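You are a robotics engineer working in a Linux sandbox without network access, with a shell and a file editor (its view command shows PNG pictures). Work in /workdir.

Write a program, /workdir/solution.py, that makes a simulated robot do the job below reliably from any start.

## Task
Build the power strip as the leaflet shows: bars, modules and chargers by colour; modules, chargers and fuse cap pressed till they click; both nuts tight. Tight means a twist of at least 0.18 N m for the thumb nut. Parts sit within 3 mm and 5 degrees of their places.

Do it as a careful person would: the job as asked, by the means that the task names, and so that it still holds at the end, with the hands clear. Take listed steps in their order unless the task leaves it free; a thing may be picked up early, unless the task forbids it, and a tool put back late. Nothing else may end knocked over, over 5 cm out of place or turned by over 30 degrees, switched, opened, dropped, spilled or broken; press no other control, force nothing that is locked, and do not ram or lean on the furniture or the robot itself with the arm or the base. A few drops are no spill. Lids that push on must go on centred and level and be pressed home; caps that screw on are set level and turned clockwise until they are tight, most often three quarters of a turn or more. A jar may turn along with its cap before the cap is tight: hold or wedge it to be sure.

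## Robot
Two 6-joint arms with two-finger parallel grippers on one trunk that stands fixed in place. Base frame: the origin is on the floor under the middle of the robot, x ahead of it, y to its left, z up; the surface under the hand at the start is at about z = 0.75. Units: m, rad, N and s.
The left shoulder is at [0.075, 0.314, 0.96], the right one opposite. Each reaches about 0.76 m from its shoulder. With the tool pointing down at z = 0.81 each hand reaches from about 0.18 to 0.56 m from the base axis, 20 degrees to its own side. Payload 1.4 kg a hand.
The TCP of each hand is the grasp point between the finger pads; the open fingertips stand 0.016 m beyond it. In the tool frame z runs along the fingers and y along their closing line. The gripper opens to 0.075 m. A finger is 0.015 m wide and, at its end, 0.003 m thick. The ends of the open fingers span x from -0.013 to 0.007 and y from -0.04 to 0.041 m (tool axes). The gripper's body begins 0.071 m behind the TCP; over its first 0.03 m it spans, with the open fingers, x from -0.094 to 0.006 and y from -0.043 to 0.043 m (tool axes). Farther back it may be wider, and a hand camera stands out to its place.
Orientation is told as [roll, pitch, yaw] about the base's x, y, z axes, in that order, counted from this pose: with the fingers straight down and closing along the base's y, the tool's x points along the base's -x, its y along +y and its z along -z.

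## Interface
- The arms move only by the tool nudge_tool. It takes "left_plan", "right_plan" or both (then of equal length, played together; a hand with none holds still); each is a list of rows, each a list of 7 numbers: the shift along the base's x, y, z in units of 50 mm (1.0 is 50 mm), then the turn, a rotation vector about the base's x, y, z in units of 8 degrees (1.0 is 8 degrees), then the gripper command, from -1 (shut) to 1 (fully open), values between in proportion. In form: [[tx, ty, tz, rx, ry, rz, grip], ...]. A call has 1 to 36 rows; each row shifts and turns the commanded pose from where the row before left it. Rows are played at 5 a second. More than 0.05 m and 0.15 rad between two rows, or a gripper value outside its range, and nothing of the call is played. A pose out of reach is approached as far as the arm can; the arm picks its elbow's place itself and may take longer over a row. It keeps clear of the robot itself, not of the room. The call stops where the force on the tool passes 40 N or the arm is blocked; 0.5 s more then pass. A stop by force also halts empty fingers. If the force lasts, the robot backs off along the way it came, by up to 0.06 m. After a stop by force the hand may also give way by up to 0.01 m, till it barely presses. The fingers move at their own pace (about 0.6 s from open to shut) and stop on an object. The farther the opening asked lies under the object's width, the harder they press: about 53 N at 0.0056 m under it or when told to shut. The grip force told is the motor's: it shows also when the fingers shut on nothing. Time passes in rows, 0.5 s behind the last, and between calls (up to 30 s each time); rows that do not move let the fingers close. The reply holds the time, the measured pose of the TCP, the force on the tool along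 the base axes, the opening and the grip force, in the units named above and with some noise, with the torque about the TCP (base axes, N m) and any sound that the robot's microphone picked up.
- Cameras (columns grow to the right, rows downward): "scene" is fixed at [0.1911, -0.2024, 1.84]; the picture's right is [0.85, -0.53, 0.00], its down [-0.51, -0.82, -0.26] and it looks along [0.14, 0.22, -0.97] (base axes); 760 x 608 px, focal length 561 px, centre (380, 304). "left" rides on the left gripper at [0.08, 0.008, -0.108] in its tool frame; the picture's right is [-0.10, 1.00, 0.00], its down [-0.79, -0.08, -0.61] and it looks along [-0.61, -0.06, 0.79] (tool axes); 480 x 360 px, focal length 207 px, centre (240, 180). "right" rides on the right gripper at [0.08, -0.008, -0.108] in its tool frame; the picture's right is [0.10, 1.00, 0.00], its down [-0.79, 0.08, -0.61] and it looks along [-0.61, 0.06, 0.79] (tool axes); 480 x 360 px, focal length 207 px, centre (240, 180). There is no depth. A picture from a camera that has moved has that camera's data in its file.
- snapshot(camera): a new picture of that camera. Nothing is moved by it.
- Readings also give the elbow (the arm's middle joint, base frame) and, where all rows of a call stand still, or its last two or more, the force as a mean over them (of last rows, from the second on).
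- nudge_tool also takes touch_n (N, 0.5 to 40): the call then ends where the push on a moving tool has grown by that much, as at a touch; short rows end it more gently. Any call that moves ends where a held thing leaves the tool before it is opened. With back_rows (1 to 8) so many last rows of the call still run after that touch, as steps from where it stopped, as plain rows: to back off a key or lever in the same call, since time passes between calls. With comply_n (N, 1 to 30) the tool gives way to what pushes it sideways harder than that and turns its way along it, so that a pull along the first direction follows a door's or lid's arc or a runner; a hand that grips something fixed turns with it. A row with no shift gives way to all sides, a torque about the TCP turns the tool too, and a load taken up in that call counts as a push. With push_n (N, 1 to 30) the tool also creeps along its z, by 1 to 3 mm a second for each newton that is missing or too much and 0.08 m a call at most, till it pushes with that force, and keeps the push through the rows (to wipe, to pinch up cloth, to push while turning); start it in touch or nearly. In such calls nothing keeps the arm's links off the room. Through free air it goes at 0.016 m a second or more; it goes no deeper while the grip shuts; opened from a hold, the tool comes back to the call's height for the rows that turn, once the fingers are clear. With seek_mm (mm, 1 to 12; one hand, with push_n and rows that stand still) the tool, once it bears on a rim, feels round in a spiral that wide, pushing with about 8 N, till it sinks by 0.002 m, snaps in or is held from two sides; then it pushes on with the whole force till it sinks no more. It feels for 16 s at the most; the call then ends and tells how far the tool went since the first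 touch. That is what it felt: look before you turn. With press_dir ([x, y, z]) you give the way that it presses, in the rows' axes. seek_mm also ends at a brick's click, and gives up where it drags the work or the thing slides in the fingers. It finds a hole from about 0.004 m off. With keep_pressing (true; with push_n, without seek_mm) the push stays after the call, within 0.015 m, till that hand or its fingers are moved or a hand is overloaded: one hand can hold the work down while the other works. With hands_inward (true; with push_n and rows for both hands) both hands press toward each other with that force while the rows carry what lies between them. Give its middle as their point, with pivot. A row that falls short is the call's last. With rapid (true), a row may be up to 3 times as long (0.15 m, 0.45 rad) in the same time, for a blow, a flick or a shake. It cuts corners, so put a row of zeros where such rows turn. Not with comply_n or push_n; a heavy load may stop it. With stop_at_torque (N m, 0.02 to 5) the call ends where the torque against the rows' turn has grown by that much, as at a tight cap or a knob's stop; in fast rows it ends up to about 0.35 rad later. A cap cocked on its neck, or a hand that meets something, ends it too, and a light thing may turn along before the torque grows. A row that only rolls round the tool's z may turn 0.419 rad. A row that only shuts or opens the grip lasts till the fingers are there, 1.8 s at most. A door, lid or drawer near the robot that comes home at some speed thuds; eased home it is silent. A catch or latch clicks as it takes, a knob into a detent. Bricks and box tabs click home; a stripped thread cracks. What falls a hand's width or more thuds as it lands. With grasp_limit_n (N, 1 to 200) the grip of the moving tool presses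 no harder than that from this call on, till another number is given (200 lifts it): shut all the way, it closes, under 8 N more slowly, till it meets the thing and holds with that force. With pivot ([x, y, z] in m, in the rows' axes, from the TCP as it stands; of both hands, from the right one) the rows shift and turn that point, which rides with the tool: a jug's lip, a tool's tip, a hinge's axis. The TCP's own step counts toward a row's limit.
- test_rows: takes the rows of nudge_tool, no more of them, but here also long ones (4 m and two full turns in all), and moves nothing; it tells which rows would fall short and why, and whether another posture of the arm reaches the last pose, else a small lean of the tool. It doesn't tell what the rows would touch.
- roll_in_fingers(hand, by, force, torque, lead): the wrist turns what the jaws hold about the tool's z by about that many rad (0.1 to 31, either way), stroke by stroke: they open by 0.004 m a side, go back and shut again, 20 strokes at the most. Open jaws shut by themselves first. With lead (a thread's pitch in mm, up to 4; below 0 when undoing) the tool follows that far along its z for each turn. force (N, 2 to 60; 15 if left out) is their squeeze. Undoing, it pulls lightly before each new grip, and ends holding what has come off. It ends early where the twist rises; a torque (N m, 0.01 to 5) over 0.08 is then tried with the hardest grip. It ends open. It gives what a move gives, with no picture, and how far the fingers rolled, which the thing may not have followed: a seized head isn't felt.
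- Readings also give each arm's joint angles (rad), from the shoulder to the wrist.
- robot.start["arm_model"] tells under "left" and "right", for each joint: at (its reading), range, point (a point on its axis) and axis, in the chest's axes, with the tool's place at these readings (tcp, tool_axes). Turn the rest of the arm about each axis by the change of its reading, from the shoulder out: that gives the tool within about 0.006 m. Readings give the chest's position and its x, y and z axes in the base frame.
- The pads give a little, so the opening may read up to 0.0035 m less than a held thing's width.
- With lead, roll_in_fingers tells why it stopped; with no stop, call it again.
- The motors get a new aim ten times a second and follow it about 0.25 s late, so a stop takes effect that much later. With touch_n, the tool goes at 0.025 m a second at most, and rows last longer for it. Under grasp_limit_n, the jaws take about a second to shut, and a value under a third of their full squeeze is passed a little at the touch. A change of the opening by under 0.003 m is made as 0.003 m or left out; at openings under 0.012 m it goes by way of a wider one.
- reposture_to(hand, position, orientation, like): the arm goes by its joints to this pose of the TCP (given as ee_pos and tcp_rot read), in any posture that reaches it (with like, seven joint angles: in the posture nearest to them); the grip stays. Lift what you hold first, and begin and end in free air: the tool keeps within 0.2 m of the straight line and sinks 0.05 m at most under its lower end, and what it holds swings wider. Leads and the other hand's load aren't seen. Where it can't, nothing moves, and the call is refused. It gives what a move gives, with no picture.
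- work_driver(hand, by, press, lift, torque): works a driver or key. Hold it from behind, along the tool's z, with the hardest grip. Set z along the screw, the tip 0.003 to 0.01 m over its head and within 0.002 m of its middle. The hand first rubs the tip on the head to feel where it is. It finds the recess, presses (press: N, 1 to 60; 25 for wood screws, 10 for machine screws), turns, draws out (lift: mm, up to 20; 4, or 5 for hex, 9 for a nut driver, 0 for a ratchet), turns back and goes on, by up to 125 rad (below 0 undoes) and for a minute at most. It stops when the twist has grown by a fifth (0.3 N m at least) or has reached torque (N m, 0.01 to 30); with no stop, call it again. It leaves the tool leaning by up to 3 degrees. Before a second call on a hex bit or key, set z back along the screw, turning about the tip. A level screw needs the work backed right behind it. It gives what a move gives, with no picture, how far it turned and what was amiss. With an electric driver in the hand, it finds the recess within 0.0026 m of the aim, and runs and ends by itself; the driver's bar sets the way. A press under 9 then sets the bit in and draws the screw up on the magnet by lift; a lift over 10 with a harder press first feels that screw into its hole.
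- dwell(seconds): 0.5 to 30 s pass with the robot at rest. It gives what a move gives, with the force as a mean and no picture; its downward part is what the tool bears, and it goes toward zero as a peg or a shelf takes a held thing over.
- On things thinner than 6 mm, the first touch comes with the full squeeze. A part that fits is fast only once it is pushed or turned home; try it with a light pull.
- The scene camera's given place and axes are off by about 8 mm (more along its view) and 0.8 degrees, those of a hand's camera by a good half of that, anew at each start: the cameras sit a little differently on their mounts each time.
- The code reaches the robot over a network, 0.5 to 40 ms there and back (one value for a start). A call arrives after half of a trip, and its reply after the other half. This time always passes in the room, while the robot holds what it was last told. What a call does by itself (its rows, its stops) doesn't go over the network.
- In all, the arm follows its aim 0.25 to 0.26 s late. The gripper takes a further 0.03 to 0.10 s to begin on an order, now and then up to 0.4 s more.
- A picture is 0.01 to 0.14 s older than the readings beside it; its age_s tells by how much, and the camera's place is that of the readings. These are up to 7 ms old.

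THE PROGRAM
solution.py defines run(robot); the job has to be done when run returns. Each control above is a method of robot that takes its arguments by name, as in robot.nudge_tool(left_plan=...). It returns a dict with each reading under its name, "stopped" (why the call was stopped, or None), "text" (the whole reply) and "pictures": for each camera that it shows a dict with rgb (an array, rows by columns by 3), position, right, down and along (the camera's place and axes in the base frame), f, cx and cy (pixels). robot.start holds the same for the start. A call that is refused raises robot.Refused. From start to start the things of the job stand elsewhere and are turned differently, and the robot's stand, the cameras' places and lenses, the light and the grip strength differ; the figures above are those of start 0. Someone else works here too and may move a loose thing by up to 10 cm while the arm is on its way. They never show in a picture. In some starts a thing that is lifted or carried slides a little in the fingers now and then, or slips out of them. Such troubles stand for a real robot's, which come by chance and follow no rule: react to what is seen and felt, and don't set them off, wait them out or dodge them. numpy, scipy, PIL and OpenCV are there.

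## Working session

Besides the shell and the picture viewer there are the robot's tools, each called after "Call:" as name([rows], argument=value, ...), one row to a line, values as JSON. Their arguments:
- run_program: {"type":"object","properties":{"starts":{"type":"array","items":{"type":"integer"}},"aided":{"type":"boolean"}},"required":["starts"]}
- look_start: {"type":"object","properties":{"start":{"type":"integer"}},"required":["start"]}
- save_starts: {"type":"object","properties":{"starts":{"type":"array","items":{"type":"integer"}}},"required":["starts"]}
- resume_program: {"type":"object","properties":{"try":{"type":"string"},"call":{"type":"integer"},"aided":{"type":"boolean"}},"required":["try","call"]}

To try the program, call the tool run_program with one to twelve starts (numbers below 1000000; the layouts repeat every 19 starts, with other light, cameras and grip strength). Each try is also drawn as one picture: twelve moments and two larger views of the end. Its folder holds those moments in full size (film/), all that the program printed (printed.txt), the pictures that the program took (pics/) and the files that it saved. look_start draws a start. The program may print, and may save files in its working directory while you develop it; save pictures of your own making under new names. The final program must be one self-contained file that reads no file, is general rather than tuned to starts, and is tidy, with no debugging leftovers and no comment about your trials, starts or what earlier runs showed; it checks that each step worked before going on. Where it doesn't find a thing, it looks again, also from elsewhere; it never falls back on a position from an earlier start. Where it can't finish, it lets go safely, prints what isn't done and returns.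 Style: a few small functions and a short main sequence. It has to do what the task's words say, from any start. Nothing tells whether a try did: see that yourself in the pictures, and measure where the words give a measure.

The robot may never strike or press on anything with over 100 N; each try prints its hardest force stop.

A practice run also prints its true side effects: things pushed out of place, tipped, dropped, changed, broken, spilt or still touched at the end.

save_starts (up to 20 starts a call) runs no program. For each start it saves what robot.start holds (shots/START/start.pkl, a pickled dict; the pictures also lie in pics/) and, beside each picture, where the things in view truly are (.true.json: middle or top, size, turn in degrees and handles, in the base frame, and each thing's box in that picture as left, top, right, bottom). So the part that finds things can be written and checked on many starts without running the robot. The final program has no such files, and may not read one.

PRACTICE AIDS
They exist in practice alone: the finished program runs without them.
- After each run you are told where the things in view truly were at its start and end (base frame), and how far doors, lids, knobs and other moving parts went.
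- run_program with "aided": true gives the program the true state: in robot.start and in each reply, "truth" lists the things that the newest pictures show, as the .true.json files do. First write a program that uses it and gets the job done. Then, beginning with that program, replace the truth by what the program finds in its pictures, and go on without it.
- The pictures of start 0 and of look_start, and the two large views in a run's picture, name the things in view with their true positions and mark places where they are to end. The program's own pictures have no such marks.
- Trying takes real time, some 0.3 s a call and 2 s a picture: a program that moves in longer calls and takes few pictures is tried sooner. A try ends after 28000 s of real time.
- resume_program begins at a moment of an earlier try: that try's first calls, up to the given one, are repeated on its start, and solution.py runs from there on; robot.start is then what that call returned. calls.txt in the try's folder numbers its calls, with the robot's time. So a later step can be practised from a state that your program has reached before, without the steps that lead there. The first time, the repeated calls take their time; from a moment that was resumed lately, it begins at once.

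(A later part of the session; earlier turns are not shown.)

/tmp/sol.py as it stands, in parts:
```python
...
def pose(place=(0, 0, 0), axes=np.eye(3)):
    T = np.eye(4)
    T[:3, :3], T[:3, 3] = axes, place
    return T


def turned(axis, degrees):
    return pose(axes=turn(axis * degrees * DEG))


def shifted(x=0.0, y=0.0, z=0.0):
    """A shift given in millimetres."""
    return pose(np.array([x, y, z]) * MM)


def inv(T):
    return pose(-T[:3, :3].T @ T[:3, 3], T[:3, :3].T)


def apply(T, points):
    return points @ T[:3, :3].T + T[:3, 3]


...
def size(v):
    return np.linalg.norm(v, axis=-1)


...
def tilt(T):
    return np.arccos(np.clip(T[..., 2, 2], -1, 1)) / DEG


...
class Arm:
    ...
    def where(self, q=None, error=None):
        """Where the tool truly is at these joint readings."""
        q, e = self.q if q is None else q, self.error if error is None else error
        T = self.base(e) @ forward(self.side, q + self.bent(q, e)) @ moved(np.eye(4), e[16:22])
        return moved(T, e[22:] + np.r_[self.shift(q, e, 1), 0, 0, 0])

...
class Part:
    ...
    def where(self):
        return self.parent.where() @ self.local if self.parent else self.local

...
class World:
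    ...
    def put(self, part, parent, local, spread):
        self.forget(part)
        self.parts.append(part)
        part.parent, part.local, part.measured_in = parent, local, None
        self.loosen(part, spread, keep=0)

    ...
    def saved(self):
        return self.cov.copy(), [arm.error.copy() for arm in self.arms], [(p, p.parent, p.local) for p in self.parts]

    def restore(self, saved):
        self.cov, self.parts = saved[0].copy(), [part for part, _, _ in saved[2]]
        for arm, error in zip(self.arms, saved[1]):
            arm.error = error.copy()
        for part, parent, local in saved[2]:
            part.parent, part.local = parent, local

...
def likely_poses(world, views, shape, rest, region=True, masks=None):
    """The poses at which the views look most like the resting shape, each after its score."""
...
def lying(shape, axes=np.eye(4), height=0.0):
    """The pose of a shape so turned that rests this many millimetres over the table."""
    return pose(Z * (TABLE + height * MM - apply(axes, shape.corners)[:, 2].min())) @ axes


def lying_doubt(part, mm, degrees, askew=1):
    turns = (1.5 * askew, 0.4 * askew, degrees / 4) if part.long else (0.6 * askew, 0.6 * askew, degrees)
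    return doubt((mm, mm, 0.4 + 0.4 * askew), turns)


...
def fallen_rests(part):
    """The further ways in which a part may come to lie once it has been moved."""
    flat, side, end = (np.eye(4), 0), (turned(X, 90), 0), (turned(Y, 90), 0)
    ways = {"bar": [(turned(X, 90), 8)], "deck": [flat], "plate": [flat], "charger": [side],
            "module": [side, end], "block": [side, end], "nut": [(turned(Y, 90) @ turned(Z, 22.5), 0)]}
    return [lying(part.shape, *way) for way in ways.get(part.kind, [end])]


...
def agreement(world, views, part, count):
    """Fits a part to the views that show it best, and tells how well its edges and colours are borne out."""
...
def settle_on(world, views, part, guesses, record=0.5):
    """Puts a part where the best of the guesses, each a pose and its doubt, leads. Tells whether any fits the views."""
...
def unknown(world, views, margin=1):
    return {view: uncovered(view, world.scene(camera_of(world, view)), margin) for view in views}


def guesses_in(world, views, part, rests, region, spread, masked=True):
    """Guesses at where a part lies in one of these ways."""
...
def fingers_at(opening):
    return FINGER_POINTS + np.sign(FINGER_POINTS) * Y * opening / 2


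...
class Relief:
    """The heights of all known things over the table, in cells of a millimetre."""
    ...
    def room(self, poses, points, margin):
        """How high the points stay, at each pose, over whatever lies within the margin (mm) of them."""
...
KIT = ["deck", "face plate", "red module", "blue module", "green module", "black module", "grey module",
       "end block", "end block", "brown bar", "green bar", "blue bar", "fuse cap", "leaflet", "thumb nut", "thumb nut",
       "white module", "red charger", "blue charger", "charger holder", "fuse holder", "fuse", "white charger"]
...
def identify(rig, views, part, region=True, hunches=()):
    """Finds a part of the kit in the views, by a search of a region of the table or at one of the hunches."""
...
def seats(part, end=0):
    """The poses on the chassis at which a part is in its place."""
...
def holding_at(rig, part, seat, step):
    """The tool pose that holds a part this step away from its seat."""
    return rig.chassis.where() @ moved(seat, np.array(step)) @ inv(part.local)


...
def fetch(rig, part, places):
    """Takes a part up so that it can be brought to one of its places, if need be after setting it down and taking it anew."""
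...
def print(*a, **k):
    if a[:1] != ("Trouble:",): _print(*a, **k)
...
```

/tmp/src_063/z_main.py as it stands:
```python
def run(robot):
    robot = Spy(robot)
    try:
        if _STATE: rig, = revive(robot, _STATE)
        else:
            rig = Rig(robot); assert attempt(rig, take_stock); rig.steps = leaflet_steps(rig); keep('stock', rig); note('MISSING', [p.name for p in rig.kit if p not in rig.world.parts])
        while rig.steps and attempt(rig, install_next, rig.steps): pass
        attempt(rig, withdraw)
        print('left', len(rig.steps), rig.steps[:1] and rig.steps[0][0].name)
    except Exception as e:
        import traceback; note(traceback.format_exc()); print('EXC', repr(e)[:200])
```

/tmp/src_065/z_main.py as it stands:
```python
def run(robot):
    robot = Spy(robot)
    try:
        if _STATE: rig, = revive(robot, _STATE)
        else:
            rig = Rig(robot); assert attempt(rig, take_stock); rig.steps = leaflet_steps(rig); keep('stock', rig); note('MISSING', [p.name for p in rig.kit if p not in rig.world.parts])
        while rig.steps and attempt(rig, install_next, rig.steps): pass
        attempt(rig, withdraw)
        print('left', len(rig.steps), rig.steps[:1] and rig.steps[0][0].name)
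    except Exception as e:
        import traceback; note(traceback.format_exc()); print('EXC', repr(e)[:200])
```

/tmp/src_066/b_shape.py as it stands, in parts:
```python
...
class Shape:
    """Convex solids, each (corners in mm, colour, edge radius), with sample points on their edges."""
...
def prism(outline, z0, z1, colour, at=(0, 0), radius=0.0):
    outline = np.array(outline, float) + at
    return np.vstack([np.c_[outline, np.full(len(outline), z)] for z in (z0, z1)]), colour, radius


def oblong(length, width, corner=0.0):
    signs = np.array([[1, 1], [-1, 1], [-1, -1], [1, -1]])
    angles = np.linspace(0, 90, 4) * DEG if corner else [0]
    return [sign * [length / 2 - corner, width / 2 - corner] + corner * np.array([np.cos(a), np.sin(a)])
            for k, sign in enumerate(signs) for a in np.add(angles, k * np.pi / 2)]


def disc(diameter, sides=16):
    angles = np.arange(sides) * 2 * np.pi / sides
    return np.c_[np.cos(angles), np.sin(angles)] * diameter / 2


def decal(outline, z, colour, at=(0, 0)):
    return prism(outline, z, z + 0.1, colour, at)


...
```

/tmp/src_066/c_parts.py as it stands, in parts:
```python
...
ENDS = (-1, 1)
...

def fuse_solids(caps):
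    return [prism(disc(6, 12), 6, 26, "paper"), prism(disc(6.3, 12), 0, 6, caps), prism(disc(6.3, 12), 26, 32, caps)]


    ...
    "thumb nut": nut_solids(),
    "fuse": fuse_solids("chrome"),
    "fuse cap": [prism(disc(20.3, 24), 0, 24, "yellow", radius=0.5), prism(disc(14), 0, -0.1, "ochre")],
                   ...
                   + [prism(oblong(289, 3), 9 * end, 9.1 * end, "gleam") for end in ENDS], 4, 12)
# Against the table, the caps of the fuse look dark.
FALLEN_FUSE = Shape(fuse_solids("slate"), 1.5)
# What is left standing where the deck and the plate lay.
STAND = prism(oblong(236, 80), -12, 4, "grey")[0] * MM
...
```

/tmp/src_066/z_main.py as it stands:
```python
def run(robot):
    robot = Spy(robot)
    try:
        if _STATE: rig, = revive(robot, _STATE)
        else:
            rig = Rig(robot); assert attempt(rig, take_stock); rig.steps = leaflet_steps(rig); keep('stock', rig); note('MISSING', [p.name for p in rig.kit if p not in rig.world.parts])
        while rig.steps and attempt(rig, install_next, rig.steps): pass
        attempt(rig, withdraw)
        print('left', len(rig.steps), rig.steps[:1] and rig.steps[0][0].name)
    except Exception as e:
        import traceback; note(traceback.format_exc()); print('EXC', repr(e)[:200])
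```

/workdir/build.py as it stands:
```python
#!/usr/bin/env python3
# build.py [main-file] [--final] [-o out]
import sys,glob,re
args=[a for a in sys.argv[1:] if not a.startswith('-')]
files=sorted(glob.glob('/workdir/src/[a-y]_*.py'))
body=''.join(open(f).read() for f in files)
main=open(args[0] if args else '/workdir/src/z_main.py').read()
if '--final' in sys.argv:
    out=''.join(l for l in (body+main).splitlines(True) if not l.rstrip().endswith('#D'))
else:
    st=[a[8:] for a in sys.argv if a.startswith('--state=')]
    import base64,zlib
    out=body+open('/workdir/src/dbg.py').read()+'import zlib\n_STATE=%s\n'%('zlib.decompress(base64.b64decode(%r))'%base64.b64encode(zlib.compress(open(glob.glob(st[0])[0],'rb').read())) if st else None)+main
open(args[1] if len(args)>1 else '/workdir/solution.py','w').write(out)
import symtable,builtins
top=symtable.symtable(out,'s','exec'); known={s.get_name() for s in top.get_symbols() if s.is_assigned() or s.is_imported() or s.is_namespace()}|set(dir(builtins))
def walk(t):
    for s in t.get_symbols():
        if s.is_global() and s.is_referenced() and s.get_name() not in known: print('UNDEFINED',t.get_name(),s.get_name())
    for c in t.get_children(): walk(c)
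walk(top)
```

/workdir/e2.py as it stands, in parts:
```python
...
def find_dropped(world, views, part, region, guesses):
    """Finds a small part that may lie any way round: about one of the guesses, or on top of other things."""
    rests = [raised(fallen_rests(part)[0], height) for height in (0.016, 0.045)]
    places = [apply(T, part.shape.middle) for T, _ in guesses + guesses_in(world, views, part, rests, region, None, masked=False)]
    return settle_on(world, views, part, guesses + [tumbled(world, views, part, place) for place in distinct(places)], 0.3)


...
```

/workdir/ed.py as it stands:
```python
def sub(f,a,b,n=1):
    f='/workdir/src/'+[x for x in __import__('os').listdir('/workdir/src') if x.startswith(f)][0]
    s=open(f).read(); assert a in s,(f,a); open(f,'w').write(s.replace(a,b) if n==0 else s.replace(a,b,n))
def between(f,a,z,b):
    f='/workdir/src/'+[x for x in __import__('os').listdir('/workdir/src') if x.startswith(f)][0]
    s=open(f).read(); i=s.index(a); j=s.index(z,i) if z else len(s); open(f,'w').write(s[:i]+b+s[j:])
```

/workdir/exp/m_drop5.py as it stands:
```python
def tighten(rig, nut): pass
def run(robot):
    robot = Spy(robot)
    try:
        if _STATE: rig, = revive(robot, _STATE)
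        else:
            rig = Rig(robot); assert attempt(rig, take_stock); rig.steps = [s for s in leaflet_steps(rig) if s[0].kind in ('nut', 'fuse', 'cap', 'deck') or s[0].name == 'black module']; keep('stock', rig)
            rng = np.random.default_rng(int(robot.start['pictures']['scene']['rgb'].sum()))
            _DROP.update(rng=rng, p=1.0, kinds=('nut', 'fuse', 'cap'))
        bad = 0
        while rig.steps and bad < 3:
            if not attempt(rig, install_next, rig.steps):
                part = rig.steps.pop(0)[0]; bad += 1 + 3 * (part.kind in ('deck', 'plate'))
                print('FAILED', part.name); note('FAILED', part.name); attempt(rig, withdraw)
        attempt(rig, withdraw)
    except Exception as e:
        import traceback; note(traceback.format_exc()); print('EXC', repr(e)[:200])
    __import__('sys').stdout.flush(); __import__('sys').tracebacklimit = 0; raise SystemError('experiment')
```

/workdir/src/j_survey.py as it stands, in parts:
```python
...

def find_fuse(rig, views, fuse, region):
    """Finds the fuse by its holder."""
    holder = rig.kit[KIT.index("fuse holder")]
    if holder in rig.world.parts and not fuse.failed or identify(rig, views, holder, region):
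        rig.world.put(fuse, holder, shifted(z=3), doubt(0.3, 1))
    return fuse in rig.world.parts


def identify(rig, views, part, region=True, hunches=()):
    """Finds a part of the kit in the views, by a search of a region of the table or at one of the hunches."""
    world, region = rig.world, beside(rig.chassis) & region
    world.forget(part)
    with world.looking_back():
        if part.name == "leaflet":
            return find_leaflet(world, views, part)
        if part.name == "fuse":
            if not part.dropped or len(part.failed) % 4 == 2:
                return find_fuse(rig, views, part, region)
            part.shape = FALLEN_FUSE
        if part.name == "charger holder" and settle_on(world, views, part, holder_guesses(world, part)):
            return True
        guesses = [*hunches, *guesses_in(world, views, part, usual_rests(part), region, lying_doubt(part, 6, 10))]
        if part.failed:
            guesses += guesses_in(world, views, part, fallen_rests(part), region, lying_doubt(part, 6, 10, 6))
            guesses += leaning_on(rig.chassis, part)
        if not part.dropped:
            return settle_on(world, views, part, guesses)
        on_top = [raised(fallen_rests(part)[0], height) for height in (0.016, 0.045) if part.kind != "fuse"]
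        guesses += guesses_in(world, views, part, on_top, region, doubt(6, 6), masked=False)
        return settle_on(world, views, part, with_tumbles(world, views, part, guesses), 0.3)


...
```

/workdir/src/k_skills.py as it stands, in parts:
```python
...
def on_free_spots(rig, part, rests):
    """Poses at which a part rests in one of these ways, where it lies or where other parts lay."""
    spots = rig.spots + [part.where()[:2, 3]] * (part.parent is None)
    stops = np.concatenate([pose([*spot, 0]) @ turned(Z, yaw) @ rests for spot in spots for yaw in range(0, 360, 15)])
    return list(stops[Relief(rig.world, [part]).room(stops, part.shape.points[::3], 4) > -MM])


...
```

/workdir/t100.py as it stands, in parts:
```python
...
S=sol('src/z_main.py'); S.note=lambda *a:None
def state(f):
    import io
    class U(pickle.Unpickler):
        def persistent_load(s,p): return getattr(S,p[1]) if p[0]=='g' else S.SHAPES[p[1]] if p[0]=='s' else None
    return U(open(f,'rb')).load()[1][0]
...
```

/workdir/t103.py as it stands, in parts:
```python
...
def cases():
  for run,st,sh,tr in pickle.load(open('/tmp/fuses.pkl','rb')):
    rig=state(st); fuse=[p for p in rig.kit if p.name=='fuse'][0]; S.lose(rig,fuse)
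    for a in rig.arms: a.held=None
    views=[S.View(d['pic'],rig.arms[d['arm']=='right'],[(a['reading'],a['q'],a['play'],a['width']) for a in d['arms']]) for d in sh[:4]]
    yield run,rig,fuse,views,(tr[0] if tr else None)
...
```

```bash
cd /workdir && export OMP_NUM_THREADS=1 && sed -n '/^def prism/,/^class Shape/p' src/b_shape.py; cat > t104.py <<'EOF'
from t103 import *
def shape(body,caps): return S.Shape([S.prism(S.disc(6,12),6,26,body),S.prism(S.disc(6.3,12),0,6,caps),S.prism(S.disc(6.3,12),26,32,caps)],1.5)
P=lambda sh,wd,b,c:S.Shape([S.prism(S.oblong(34,wd,3),0,4,sh),S.decal(S.oblong(20,5),4,b),*[S.decal(S.oblong(6,6),4,c,(13*e,0)) for e in (-1,1)]])
prints=[P('chrome',11,'white','slate'),P('paper',13,'white','slate'),P('grey',9,'white','slate')]
for run,rig,fuse,views,tr in cases():
    if tr and tr['tilt']<45 or run.endswith('57'): continue
    c=np.array(tr['centre']) if tr else np.array([0.452,0.247,0.753]); w=rig.world; fuse.shape=S.FALLEN_FUSE
    region=S.size(S.GRID-fuse.where()[:2,3])<0.16
    for m in (None,S.unknown(w,views)):
      for p in prints[::-1]:
        f=S.likely_poses(w,views,p,S.lying(p),region,m)[:6]
        print(run,bool(m),[(round(float(s),2),int(S.size(T[:2,3]-c[:2])*1e3)) for s,T in f])
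    for b in ('paper','white'):
        fuse.shape=shape(b,'slate'); sv=w.saved(); o=[]
        for s,T in f:
            w.put(fuse,None,T@S.shifted(-16,0,3.1)@S.turned(S.Y,90),S.lying_doubt(fuse,2,6)); o.append(round(float(S.agreement(w,views,fuse,4)),2)); w.restore(sv)
        print('    ',b,o)
EOF
python3 t104.py
```

```text
def prism(outline, z0, z1, colour, at=(0, 0), radius=0.0):
    outline = np.array(outline, float) + at
    return np.vstack([np.c_[outline, np.full(len(outline), z)] for z in (z0, z1)]), colour, radius


def oblong(length, width, corner=0.0):
    signs = np.array([[1, 1], [-1, 1], [-1, -1], [1, -1]])
    angles = np.linspace(0, 90, 4) * DEG if corner else [0]
    return [sign * [length / 2 - corner, width / 2 - corner] + corner * np.array([np.cos(a), np.sin(a)])
            for k, sign in enumerate(signs) for a in np.add(angles, k * np.pi / 2)]


def disc(diameter, sides=16):
    angles = np.arange(sides) * 2 * np.pi / sides
    return np.c_[np.cos(angles), np.sin(angles)] * diameter / 2


def decal(outline, z, colour, at=(0, 0)):
    return prism(outline, z, z + 0.1, colour, at)


def bore(diameter, height):
    return [decal(disc(diameter, 12), height, "hole"), prism(disc(diameter, 12), 0, -0.1, "hole")]


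071_start59 False [(0.37, 59), (0.36, 65), (0.33, 48), (0.32, 30), (0.31, 2), (0.28, 256)]
071_start59 False [(0.35, 62), (0.32, 68), (0.3, 1), (0.29, 54), (0.27, 256), (0.24, 31)]
071_start59 False [(0.35, 59), (0.34, 68), (0.31, 48), (0.31, 2), (0.29, 30), (0.27, 256)]
071_start59 True [(0.61, 2), (0.59, 186), (0.57, 205), (0.55, 175), (0.51, 197), (0.5, 206)]
071_start59 True [(0.59, 2), (0.54, 185), (0.52, 175), (0.51, 203), (0.49, 198), (0.46, 138)]
071_start59 True [(0.61, 2), (0.55, 186), (0.53, 175), (0.52, 203), (0.5, 196), (0.46, 206)]
     paper [0.48, 0.08, 0.67, 0.26, 0.37, 0.46]
     white [0.69, 0.2, 0.38, 0.17, 0.31, 0.43]
071_start63 False [(0.49, 121), (0.48, 142), (0.45, 165), (0.39, 164), (0.38, 163), (0.37, 160)]
071_start63 False [(0.48, 121), (0.48, 142), (0.42, 166), (0.42, 118), (0.38, 164), (0.36, 178)]
071_start63 False [(0.48, 121), (0.44, 142), (0.43, 165), (0.38, 162), (0.38, 118), (0.37, 163)]
071_start63 True [(0.62, 2), (0.58, 163), (0.56, 90), (0.54, 89), (0.53, 132), (0.53, 78)]
071_start63 True [(0.57, 2), (0.56, 90), (0.53, 163), (0.52, 163), (0.51, 132), (0.5, 91)]
071_start63 True [(0.62, 2), (0.56, 163), (0.54, 90), (0.52, 163), (0.5, 160), (0.5, 91)]
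     paper [0.18, 0.33, 0.12, 0.71, 0.48, 0.45]
     white [0.25, 0.3, 0.16, 0.62, 0.5, 0.5]
071_start64 False [(0.37, 68), (0.37, 73), (0.37, 22), (0.34, 99), (0.33, 104), (0.3, 106)]
071_start64 False [(0.36, 67), (0.35, 78), (0.29, 103), (0.29, 99), (0.28, 22), (0.28, 75)]
071_start64 False [(0.37, 22), (0.36, 68), (0.36, 73), (0.32, 99), (0.31, 104), (0.29, 106)]
071_start64 True [(0.59, 20), (0.53, 4), (0.52, 53), (0.5, 104), (0.47, 32), (0.47, 96)]
071_start64 True [(0.59, 21), (0.48, 95), (0.47, 43), (0.47, 106), (0.46, 52), (0.45, 25)]
071_start64 True [(0.58, 21), (0.5, 4), (0.48, 25), (0.47, 53), (0.47, 91), (0.46, 106)]
     paper [0.57, 0.7, 0.47, 0.27, 0.13, 0.14]
     white [0.64, 0.85, 0.62, 0.41, 0.09, 0.13]
071_start66 False [(0.48, 174), (0.46, 189), (0.44, 208), (0.39, 225), (0.39, 5), (0.35, 171)]
071_start66 False [(0.48, 174), (0.46, 191), (0.39, 206), (0.39, 5), (0.31, 131), (0.3, 170)]
071_start66 False [(0.46, 172), (0.45, 191), (0.42, 208), (0.36, 5), (0.34, 225), (0.33, 171)]
071_start66 True [(0.59, 56), (0.58, 4), (0.55, 171), (0.52, 169), (0.52, 87), (0.51, 188)]
071_start66 True [(0.59, 2), (0.5, 59), (0.5, 87), (0.48, 171), (0.46, 182), (0.44, 191)]
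071_start66 True [(0.59, 4), (0.54, 56), (0.53, 171), (0.51, 169), (0.49, 87), (0.47, 191)]
     paper [0.64, 0.29, 0.63, 0.44, 0.43, 0.51]
     white [0.73, 0.46, 0.53, 0.35, 0.18, 0.35]
071_start71 False [(0.35, 4), (0.35, 57), (0.35, 26), (0.32, 122), (0.29, 113), (0.29, 56)]
071_start71 False [(0.31, 57), (0.3, 4), (0.3, 114), (0.28, 121), (0.27, 26), (0.27, 21)]
071_start71 False [(0.32, 55), (0.32, 4), (0.32, 26), (0.3, 121), (0.29, 114), (0.29, 119)]
071_start71 True [(0.63, 4), (0.52, 185), (0.49, 15), (0.49, 122), (0.48, 102), (0.45, 116)]
071_start71 True [(0.6, 4), (0.51, 183), (0.46, 123), (0.44, 137), (0.44, 101), (0.44, 90)]
071_start71 True [(0.63, 4), (0.5, 185), (0.48, 15), (0.43, 103), (0.43, 123), (0.42, 92)]
     paper [0.6, 0.15, 0.53, 0.39, 0.23, 0.16]
     white [0.74, 0.15, 0.56, 0.4, 0.44, 0.47]
071_start74 False [(0.43, 199), (0.35, 3), (0.33, 192), (0.32, 107), (0.31, 191), (0.29, 112)]
071_start74 False [(0.42, 199), (0.37, 186), (0.3, 3), (0.29, 192), (0.26, 193), (0.26, 107)]
071_start74 False [(0.4, 199), (0.37, 189), (0.35, 3), (0.3, 107), (0.29, 192), (0.29, 191)]
071_start74 True [(0.53, 3), (0.48, 87), (0.48, 80), (0.47, 115), (0.47, 199), (0.47, 138)]
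071_start74 True [(0.53, 3), (0.46, 87), (0.46, 80), (0.44, 137), (0.43, 82), (0.41, 199)]
071_start74 True [(0.54, 3), (0.46, 80), (0.45, 87), (0.45, 82), (0.44, 140), (0.42, 199)]
     paper [0.64, 0.54, 0.34, 0.28, 0.42, 0.18]
     white [0.77, 0.5, 0.19, 0.23, 0.48, 0.13]
```

```bash
cd /workdir && export OMP_NUM_THREADS=1 && cp -r src /tmp/src_pre072 && python3 - <<'EOF'
from ed import *
sub('c_','''def fuse_solids(caps):
    return [prism(disc(6, 12), 6, 26, "paper"),''','''def fuse_solids(body, caps):
    return [prism(disc(6, 12), 6, 26, body),''')
sub('c_','fuse_solids("chrome")','fuse_solids("paper", "chrome")')
sub('c_','''# Against the table, the caps of the fuse look dark.
FALLEN_FUSE = Shape(fuse_solids("slate"), 1.5)
''','''# On the table, the fuse shows as a bright streak between dark caps, within a rim of shadow.
FALLEN_FUSE = Shape(fuse_solids("white", "slate"), 1.5)
FUSE_PRINT = Shape([prism(oblong(34, 11, 3), 0, 4, "chrome"), decal(oblong(20, 5), 4, "white")]
                   + [decal(oblong(6, 6), 4, "slate", (13 * end, 0)) for end in ENDS])
''')
EOF
cat > t105.py <<'EOF'
from t100 import *
rng=np.random.default_rng(0)
def pick(rig,arm,part,taken,held,width):
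    part.homes+=[part.where()]; part.parent,part.local=arm,S.inv(held); arm.held,arm.width=part,width
    H=part.homes[-1]@taken
    print('[%s lean%3.0f pad%s tip%.1f'%(arm.name[0],180-S.tilt(H),((held@S.PAD)[:3,3]*1e3).round(),(S.apply(H,S.fingers_at(.01))[:,2].min()-.75)*1e3),end='')
def set_down(rig,arm,T):
    part=arm.held; arm.held=None; part.parent,part.local=None,T; print(' stop]',end='')
S.pick,S.set_down=pick,set_down
for k in range(30):
    run=rng.choice(glob.glob('runs/06[35]_*')); 
    fs=sorted(glob.glob(run+'/state_*'),key=lambda f:int(f.split('state_')[1].split('_')[0]))
    i=[j for j,f in enumerate(fs) if 'over_fuse.' in f][0]
    while 'trouble' in fs[i-1]: i-=1
    rig=state(fs[i-1]); part=[p for p in rig.kit if p.name=='fuse'][0]; T=part.where(); part.homes=[T]; part.parent=None
    while True:
        yaw=rng.uniform(-180,180)
        part.local=S.pose([*(T[:2,3]+[0.01,-0.08]+rng.normal(size=2)*0.04),0])@S.turned(S.Z,yaw)@S.fallen_rests(part)[0]
        if S.Relief(rig.world,[part]).room(part.local[None],part.shape.points,0)[0]>-1e-3: break
    print(run[-3:],(part.local[:2,3]*1e3).round(),round(yaw),end=': '); t0=time.time()
    try:
        seat=S.fetch(rig,part,S.seats(part)); H=S.holding_at(rig,part,seat,S.Z*0); print(' ->lean%3.0f pitch sign %d]'%(180-S.tilt(H),np.sign(H[2,0])),end='')
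    except S.Trouble as e: print(e,end='')
    print(' %.1fs'%(time.time()-t0))
EOF
python3 t105.py; grep -n "FINGER_LEVELS =" -A3 src/c_parts.py
```

```text
233 [587. 180.] -83: [l lean 20 pad[-7.  0. 31.] tip1.2 stop][l lean 50 pad[-8. -0. 31.] tip1.2 ->lean 40 pitch sign 1] 4.4s
232 [383. 324.] 83: [l lean 30 pad[-8.  0. 31.] tip2.1 ->lean 60 pitch sign -1] 3.0s
230 [315. 220.] -179: [l lean  5 pad[-6.  0. 31.] tip0.8 stop][l lean 50 pad[-8. -0. 31.] tip1.2 ->lean 40 pitch sign 1] 5.5s
264 [378. 160.] 83: [l lean 50 pad[-8. -0. 31.] tip1.2 ->lean 40 pitch sign 1] 1.3s
260 [451. 225.] -72: [l lean  0 pad[-6.  0. 31.] tip1.1 stop][l lean 50 pad[-8. -0. 31.] tip1.2 ->lean 40 pitch sign 1] 6.2s
266 [379. 394.] -135: [l lean 35 pad[-8.  0. 31.] tip1.0 ->lean 55 pitch sign 1] 2.2s
230 [379. 192.] -42: no hand can bring it to its place 1.1s
232 [420. 335.] 67: [l lean 30 pad[-7.  0. 31.] tip1.1 ->lean 60 pitch sign -1] 1.2s
265 [580. 237.] -131: [l lean 30 pad[-8.  0. 31.] tip1.1 ->lean 60 pitch sign 1] 2.7s
239 [482. 224.] -68: [l lean 30 pad[-8.  0. 31.] tip1.1 stop][l lean 50 pad[-8. -0. 31.] tip1.2 ->lean 40 pitch sign 1] 5.1s
263 [461. 388.] -51: [l lean  0 pad[-6.  0. 31.] tip1.1 stop][l lean 50 pad[-8. -0. 31.] tip1.2 ->lean 40 pitch sign 1] 5.3s
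238 [540. 389.] 34: [l lean 15 pad[-7.  0. 31.] tip0.8 stop][l lean 50 pad[-8. -0. 31.] tip1.2 ->lean 40 pitch sign 1] 4.5s
237 [588. 347.] -98: [l lean 45 pad[-8.  0. 31.] tip1.0 ->lean 45 pitch sign 1] 1.2s
233 [575. 127.] 120: [l lean 50 pad[-8. -0. 31.] tip1.2 ->lean 40 pitch sign 1] 1.1s
231 [405. 297.] -159: [l lean 40 pad[-8.  0. 31.] tip1.0 ->lean 50 pitch sign 1] 1.2s
233 [589. 128.] -18: [l lean 30 pad[-8.  0. 31.] tip1.1 stop][l lean 30 pad[-7.  0. 31.] tip1.1 ->lean 60 pitch sign -1] 3.6s
231 [410. 350.] -34: no hand can bring it to its place 1.1s
263 [524. 317.] 29: [l lean 10 pad[-7.  0. 31.] tip1.2 stop][l lean 50 pad[-8. -0. 31.] tip1.2 ->lean 40 pitch sign 1] 4.5s
233 [588. 216.] 46: [l lean 25 pad[-8.  0. 31.] tip1.2 stop][l lean 30 pad[-7.  0. 31.] tip1.1 ->lean 60 pitch sign -1] 3.6s
259 [483. 178.] 164: [l lean 30 pad[-8.  0. 31.] tip1.1 ->lean 60 pitch sign 1] 2.3s
232 [386. 360.] 11: [l lean  0 pad[-6.  0. 31.] tip1.1 stop][l lean 50 pad[-8. -0. 31.] tip1.2 ->lean 40 pitch sign 1] 5.2s
238 [457. 404.] 84: [l lean 30 pad[-7.  0. 31.] tip1.1 ->lean 60 pitch sign -1] 1.2s
259 [474. 213.] -175: [l lean 35 pad[-8.  0. 31.] tip1.0 ->lean 55 pitch sign 1] 1.2s
267 [569. 274.] 165: [l lean 40 pad[-8.  0. 31.] tip1.0 ->lean 50 pitch sign 1] 1.1s
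239 [454. 173.] 116: [l lean 50 pad[-8. -0. 31.] tip1.2 ->lean 40 pitch sign 1] 1.1s
233 [601. 169.] 109: [l lean 50 pad[-8. -0. 31.] tip1.2 ->lean 40 pitch sign 1] 1.1s
234 [404. 251.] -21: [l lean 30 pad[-8.  0. 31.] tip1.1 stop][l lean 30 pad[-7.  0. 31.] tip1.1 ->lean 60 pitch sign -1] 4.5s
266 [315. 395.] 84: [l lean 30 pad[-7.  0. 31.] tip1.1 ->lean 60 pitch sign -1] 1.2s
238 [505. 387.] -174: [l lean 50 pad[-8. -0. 31.] tip1.2 ->lean 40 pitch sign 1] 1.2s
265 [528. 286.] 154: [l lean 50 pad[-8. -0. 31.] tip1.2 ->lean 40 pitch sign 1] 1.1s
81:FINGER_LEVELS = np.array([(-69, -72, 5, 4, 25.3), (-51.3, -65, 6.9, 3.3, 23.8),
82-                          (-12.1, -29, 6.5, 0.9, 7.6), (15, -4.2, 6.3, 0.2, 2.7)])
83-SHAPES = {name: Shape(solids) for name, solids in {
84-    "chassis": chassis_solids(), "deck": deck_solids(), "face plate": plate_solids(),
```

```bash
cd /workdir && export OMP_NUM_THREADS=1 && python3 - <<'EOF'
from ed import *
sub('j_','''def find_fuse(rig, views, fuse, region):
    """Finds the fuse by its holder."""
    holder = rig.kit[KIT.index("fuse holder")]
''','''def find_dropped_fuse(world, views, fuse, region):
    """Finds the fuse lying on the table, with the end that will be gripped toward the robot, or else standing on end."""
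    fuse.shape, spread = FALLEN_FUSE, lying_doubt(fuse, 2.5, 6)
    prints = likely_poses(world, views, FUSE_PRINT, lying(FUSE_PRINT), region, unknown(world, views))[:3]
    flat = [(T @ turned(Z, 180 * (T[0, 0] > 0.25)) @ shifted(-16, 0, 3.1) @ turned(Y, 90), spread) for _, T in prints]
    upright = [(fuse.homes[0], spread), *guesses_in(world, views, fuse, [lying(fuse.shape)], region, spread)]
    return settle_on(world, views, fuse, flat[:1], 0.62) or settle_on(world, views, fuse, flat + upright, 0.3)


def find_fuse(rig, views, fuse, region):
    """Finds the fuse by its holder."""
    holder = rig.kit[KIT.index("fuse holder")]
''')
sub('j_','''            if not part.dropped or len(part.failed) % 4 == 2:
                return find_fuse(rig, views, part, region)
            part.shape = FALLEN_FUSE
''','''            if part.dropped and len(part.failed) % 4 != 3:
                return find_dropped_fuse(world, views, part, region)
            return find_fuse(rig, views, part, region)
''')
sub('j_',''' for height in (0.016, 0.045) if part.kind != "fuse"]''',''' for height in (0.016, 0.045)]''')
sub('k_','''    spots = rig.spots + [part.where()[:2, 3]] * (part.parent is None)
''','''    spots = rig.spots + [T[:2, 3] for T in (part.homes[-1:] if part.parent else [part.where()])]
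''')
EOF
grep -n '"fuse"' src/*.py | cut -c1-170; cat > t106.py <<'EOF'
from t103 import *
for run,rig,fuse,views,tr in cases():
    c=np.array(tr['centre']) if tr else np.array([0.452,0.247,0.753]); w=rig.world; L=[]
    S.note=lambda *a: a[0]=='guess' and L.append((int(S.size(a[2][:2]-c[:2]*1e3)),int(a[3][2]),round(float(a[4]),2)))
    ok=S.identify(rig,views,fuse,S.size(S.GRID-fuse.where()[:2,3])<0.16)
    print(run,tr and tr['tilt'],ok,((S.apply(fuse.where(),fuse.shape.middle)-c)*1e3).round(),round(S.tilt(fuse.where())),L)
EOF
python3 t106.py
```

```text
src/c_parts.py:90:    "fuse": fuse_solids("paper", "chrome"),
src/h_find.py:113:    ways = {"chassis": [(upright, 2)], "deck": [(upright, 12)], "plate": [(upright, 12)], "fuse": [(upright, 3)],
src/h_find.py:234:    places = [apply(T, part.shape.middle) for T, _ in guesses if part.kind != "fuse"]
src/i_plan.py:76:    "fuse": [(turned(Z, yaw), 6.3, (0, 0, 29), 0) for yaw in range(0, 180, 20)]
src/j_survey.py:9:       "white module", "red charger", "blue charger", "charger holder", "fuse holder", "fuse", "white charger"]
src/j_survey.py:92:        if part.name == "fuse":
src/k_skills.py:44:    near = [p for p in world.parts if p.kind != "leaflet" and not (p.kind == "fuse" and p is arm.held)
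src/k_skills.py:78:    part.inspected, record = True, record - 0.15 * (part.kind == "fuse")
src/k_skills.py:209:    if part not in look(rig, arm, part) and not ((part.long or part.kind == "fuse" or screened(arm)) and holds(arm)):
src/k_skills.py:226:    if part.long or part.kind == "fuse" and not tipped:
src/k_skills.py:342:    if part not in look(rig, arm, part) and not (part.long or part.kind == "fuse"):
src/k_skills.py:367:        "plate": (53, 16, 3, [6]), "nut": (63, 6, 3, [2]), "fuse": (49, 16, 14.5, [14, 22, 30, 30]), "cap": (61, 12, 2.8, CLICK),
src/k_skills.py:373:    colour = "black" if part.kind in ("fuse", "cap") else part.name.split()[0]
src/k_skills.py:375:    yaws = range(0, 360, {"deck": 360, "nut": 15, "fuse": 15, "cap": 15}.get(part.kind, 180))
src/k_skills.py:488:    if part.kind == "fuse":
src/k_skills.py:513:    spins = part.kind in ("nut", "fuse", "cap")
071_start57 90 True [-126.  -86.  -15.] 1 [(24, 0, 0.25), (24, 0, 0.25), (70, 0, 0.31), (142, 0, 0.39), (62, 0, 0.16), (148, 1, 0.42), (182, 1, 0.38), (82, 1, 0.25), (35, 1, 0.26), (150, 1, 0.24)]
071_start58 0 True [ 64.   4. -28.] 0 [(67, 0, 0.25), (67, 0, 0.25), (24, 0, 0.22), (90, 0, 0.14), (39, 0, 0.14), (105, 1, 0.15), (77, 1, 0.18), (36, 1, 0.38), (63, 1, 0.39), (88, 1, 0.23)]
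071_start59 90 True [1. 0. 0.] 90 [(18, 0, 0.68)]
071_start61 0 True [ 6. -3. -2.] 0 [(58, 0, 0.51), (58, 0, 0.51), (73, 0, 0.39), (35, 0, 0.29), (18, 0, 0.04), (8, 1, 0.81)]
071_start63 None True [-6. 12. 13.] 0 [(18, 0, 0.26), (18, 0, 0.26), (150, 0, 0.28), (82, 0, 0.11), (116, 0, 0.18), (176, 1, 0.36), (78, 1, 0.21), (14, 1, 0.46), (125, 1, 0.19), (77, 1, 0.43)]
071_start64 90 True [ 2.  3. -0.] 90 [(20, 0, 0.6), (20, 0, 0.6), (12, 0, 0.85), (38, 0, 0.56), (87, 0, 0.0), (12, 1, 0.51), (33, 1, 0.22), (48, 1, 0.36), (27, 1, 0.36), (99, 1, 0.15)]
071_start66 90 True [ 2. -4.  0.] 90 [(18, 0, 0.77)]
071_start68 0 False [-52.  33.   0.] 0 [(171, 0, 0.26), (171, 0, 0.26), (79, 0, 0.12), (55, 0, 0.27), (137, 0, 0.16), (107, 1, 0.28), (83, 1, 0.28), (74, 1, 0.22), (71, 1, 0.05), (62, 1, 0.14)]
071_start71 90 True [-0.  4.  0.] 90 [(17, 0, 0.75)]
071_start74 90 True [-2.  3.  0.] 90 [(12, 0, 0.77)]
```

```bash
cd /workdir && sed -e "s/^def tighten.*/ATTEMPTS = 4/" -e "s/s\[0\].kind in ('nut', 'fuse', 'cap', 'deck') or s\[0\].name == 'black module'/s[0].name in ('fuse', 'deck', 'black module', 'red module', 'grey module')/" exp/m_drop5.py > exp/m_drop6.py && python3 build.py exp/m_drop6.py solution.py
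```

```text
(no output)
```

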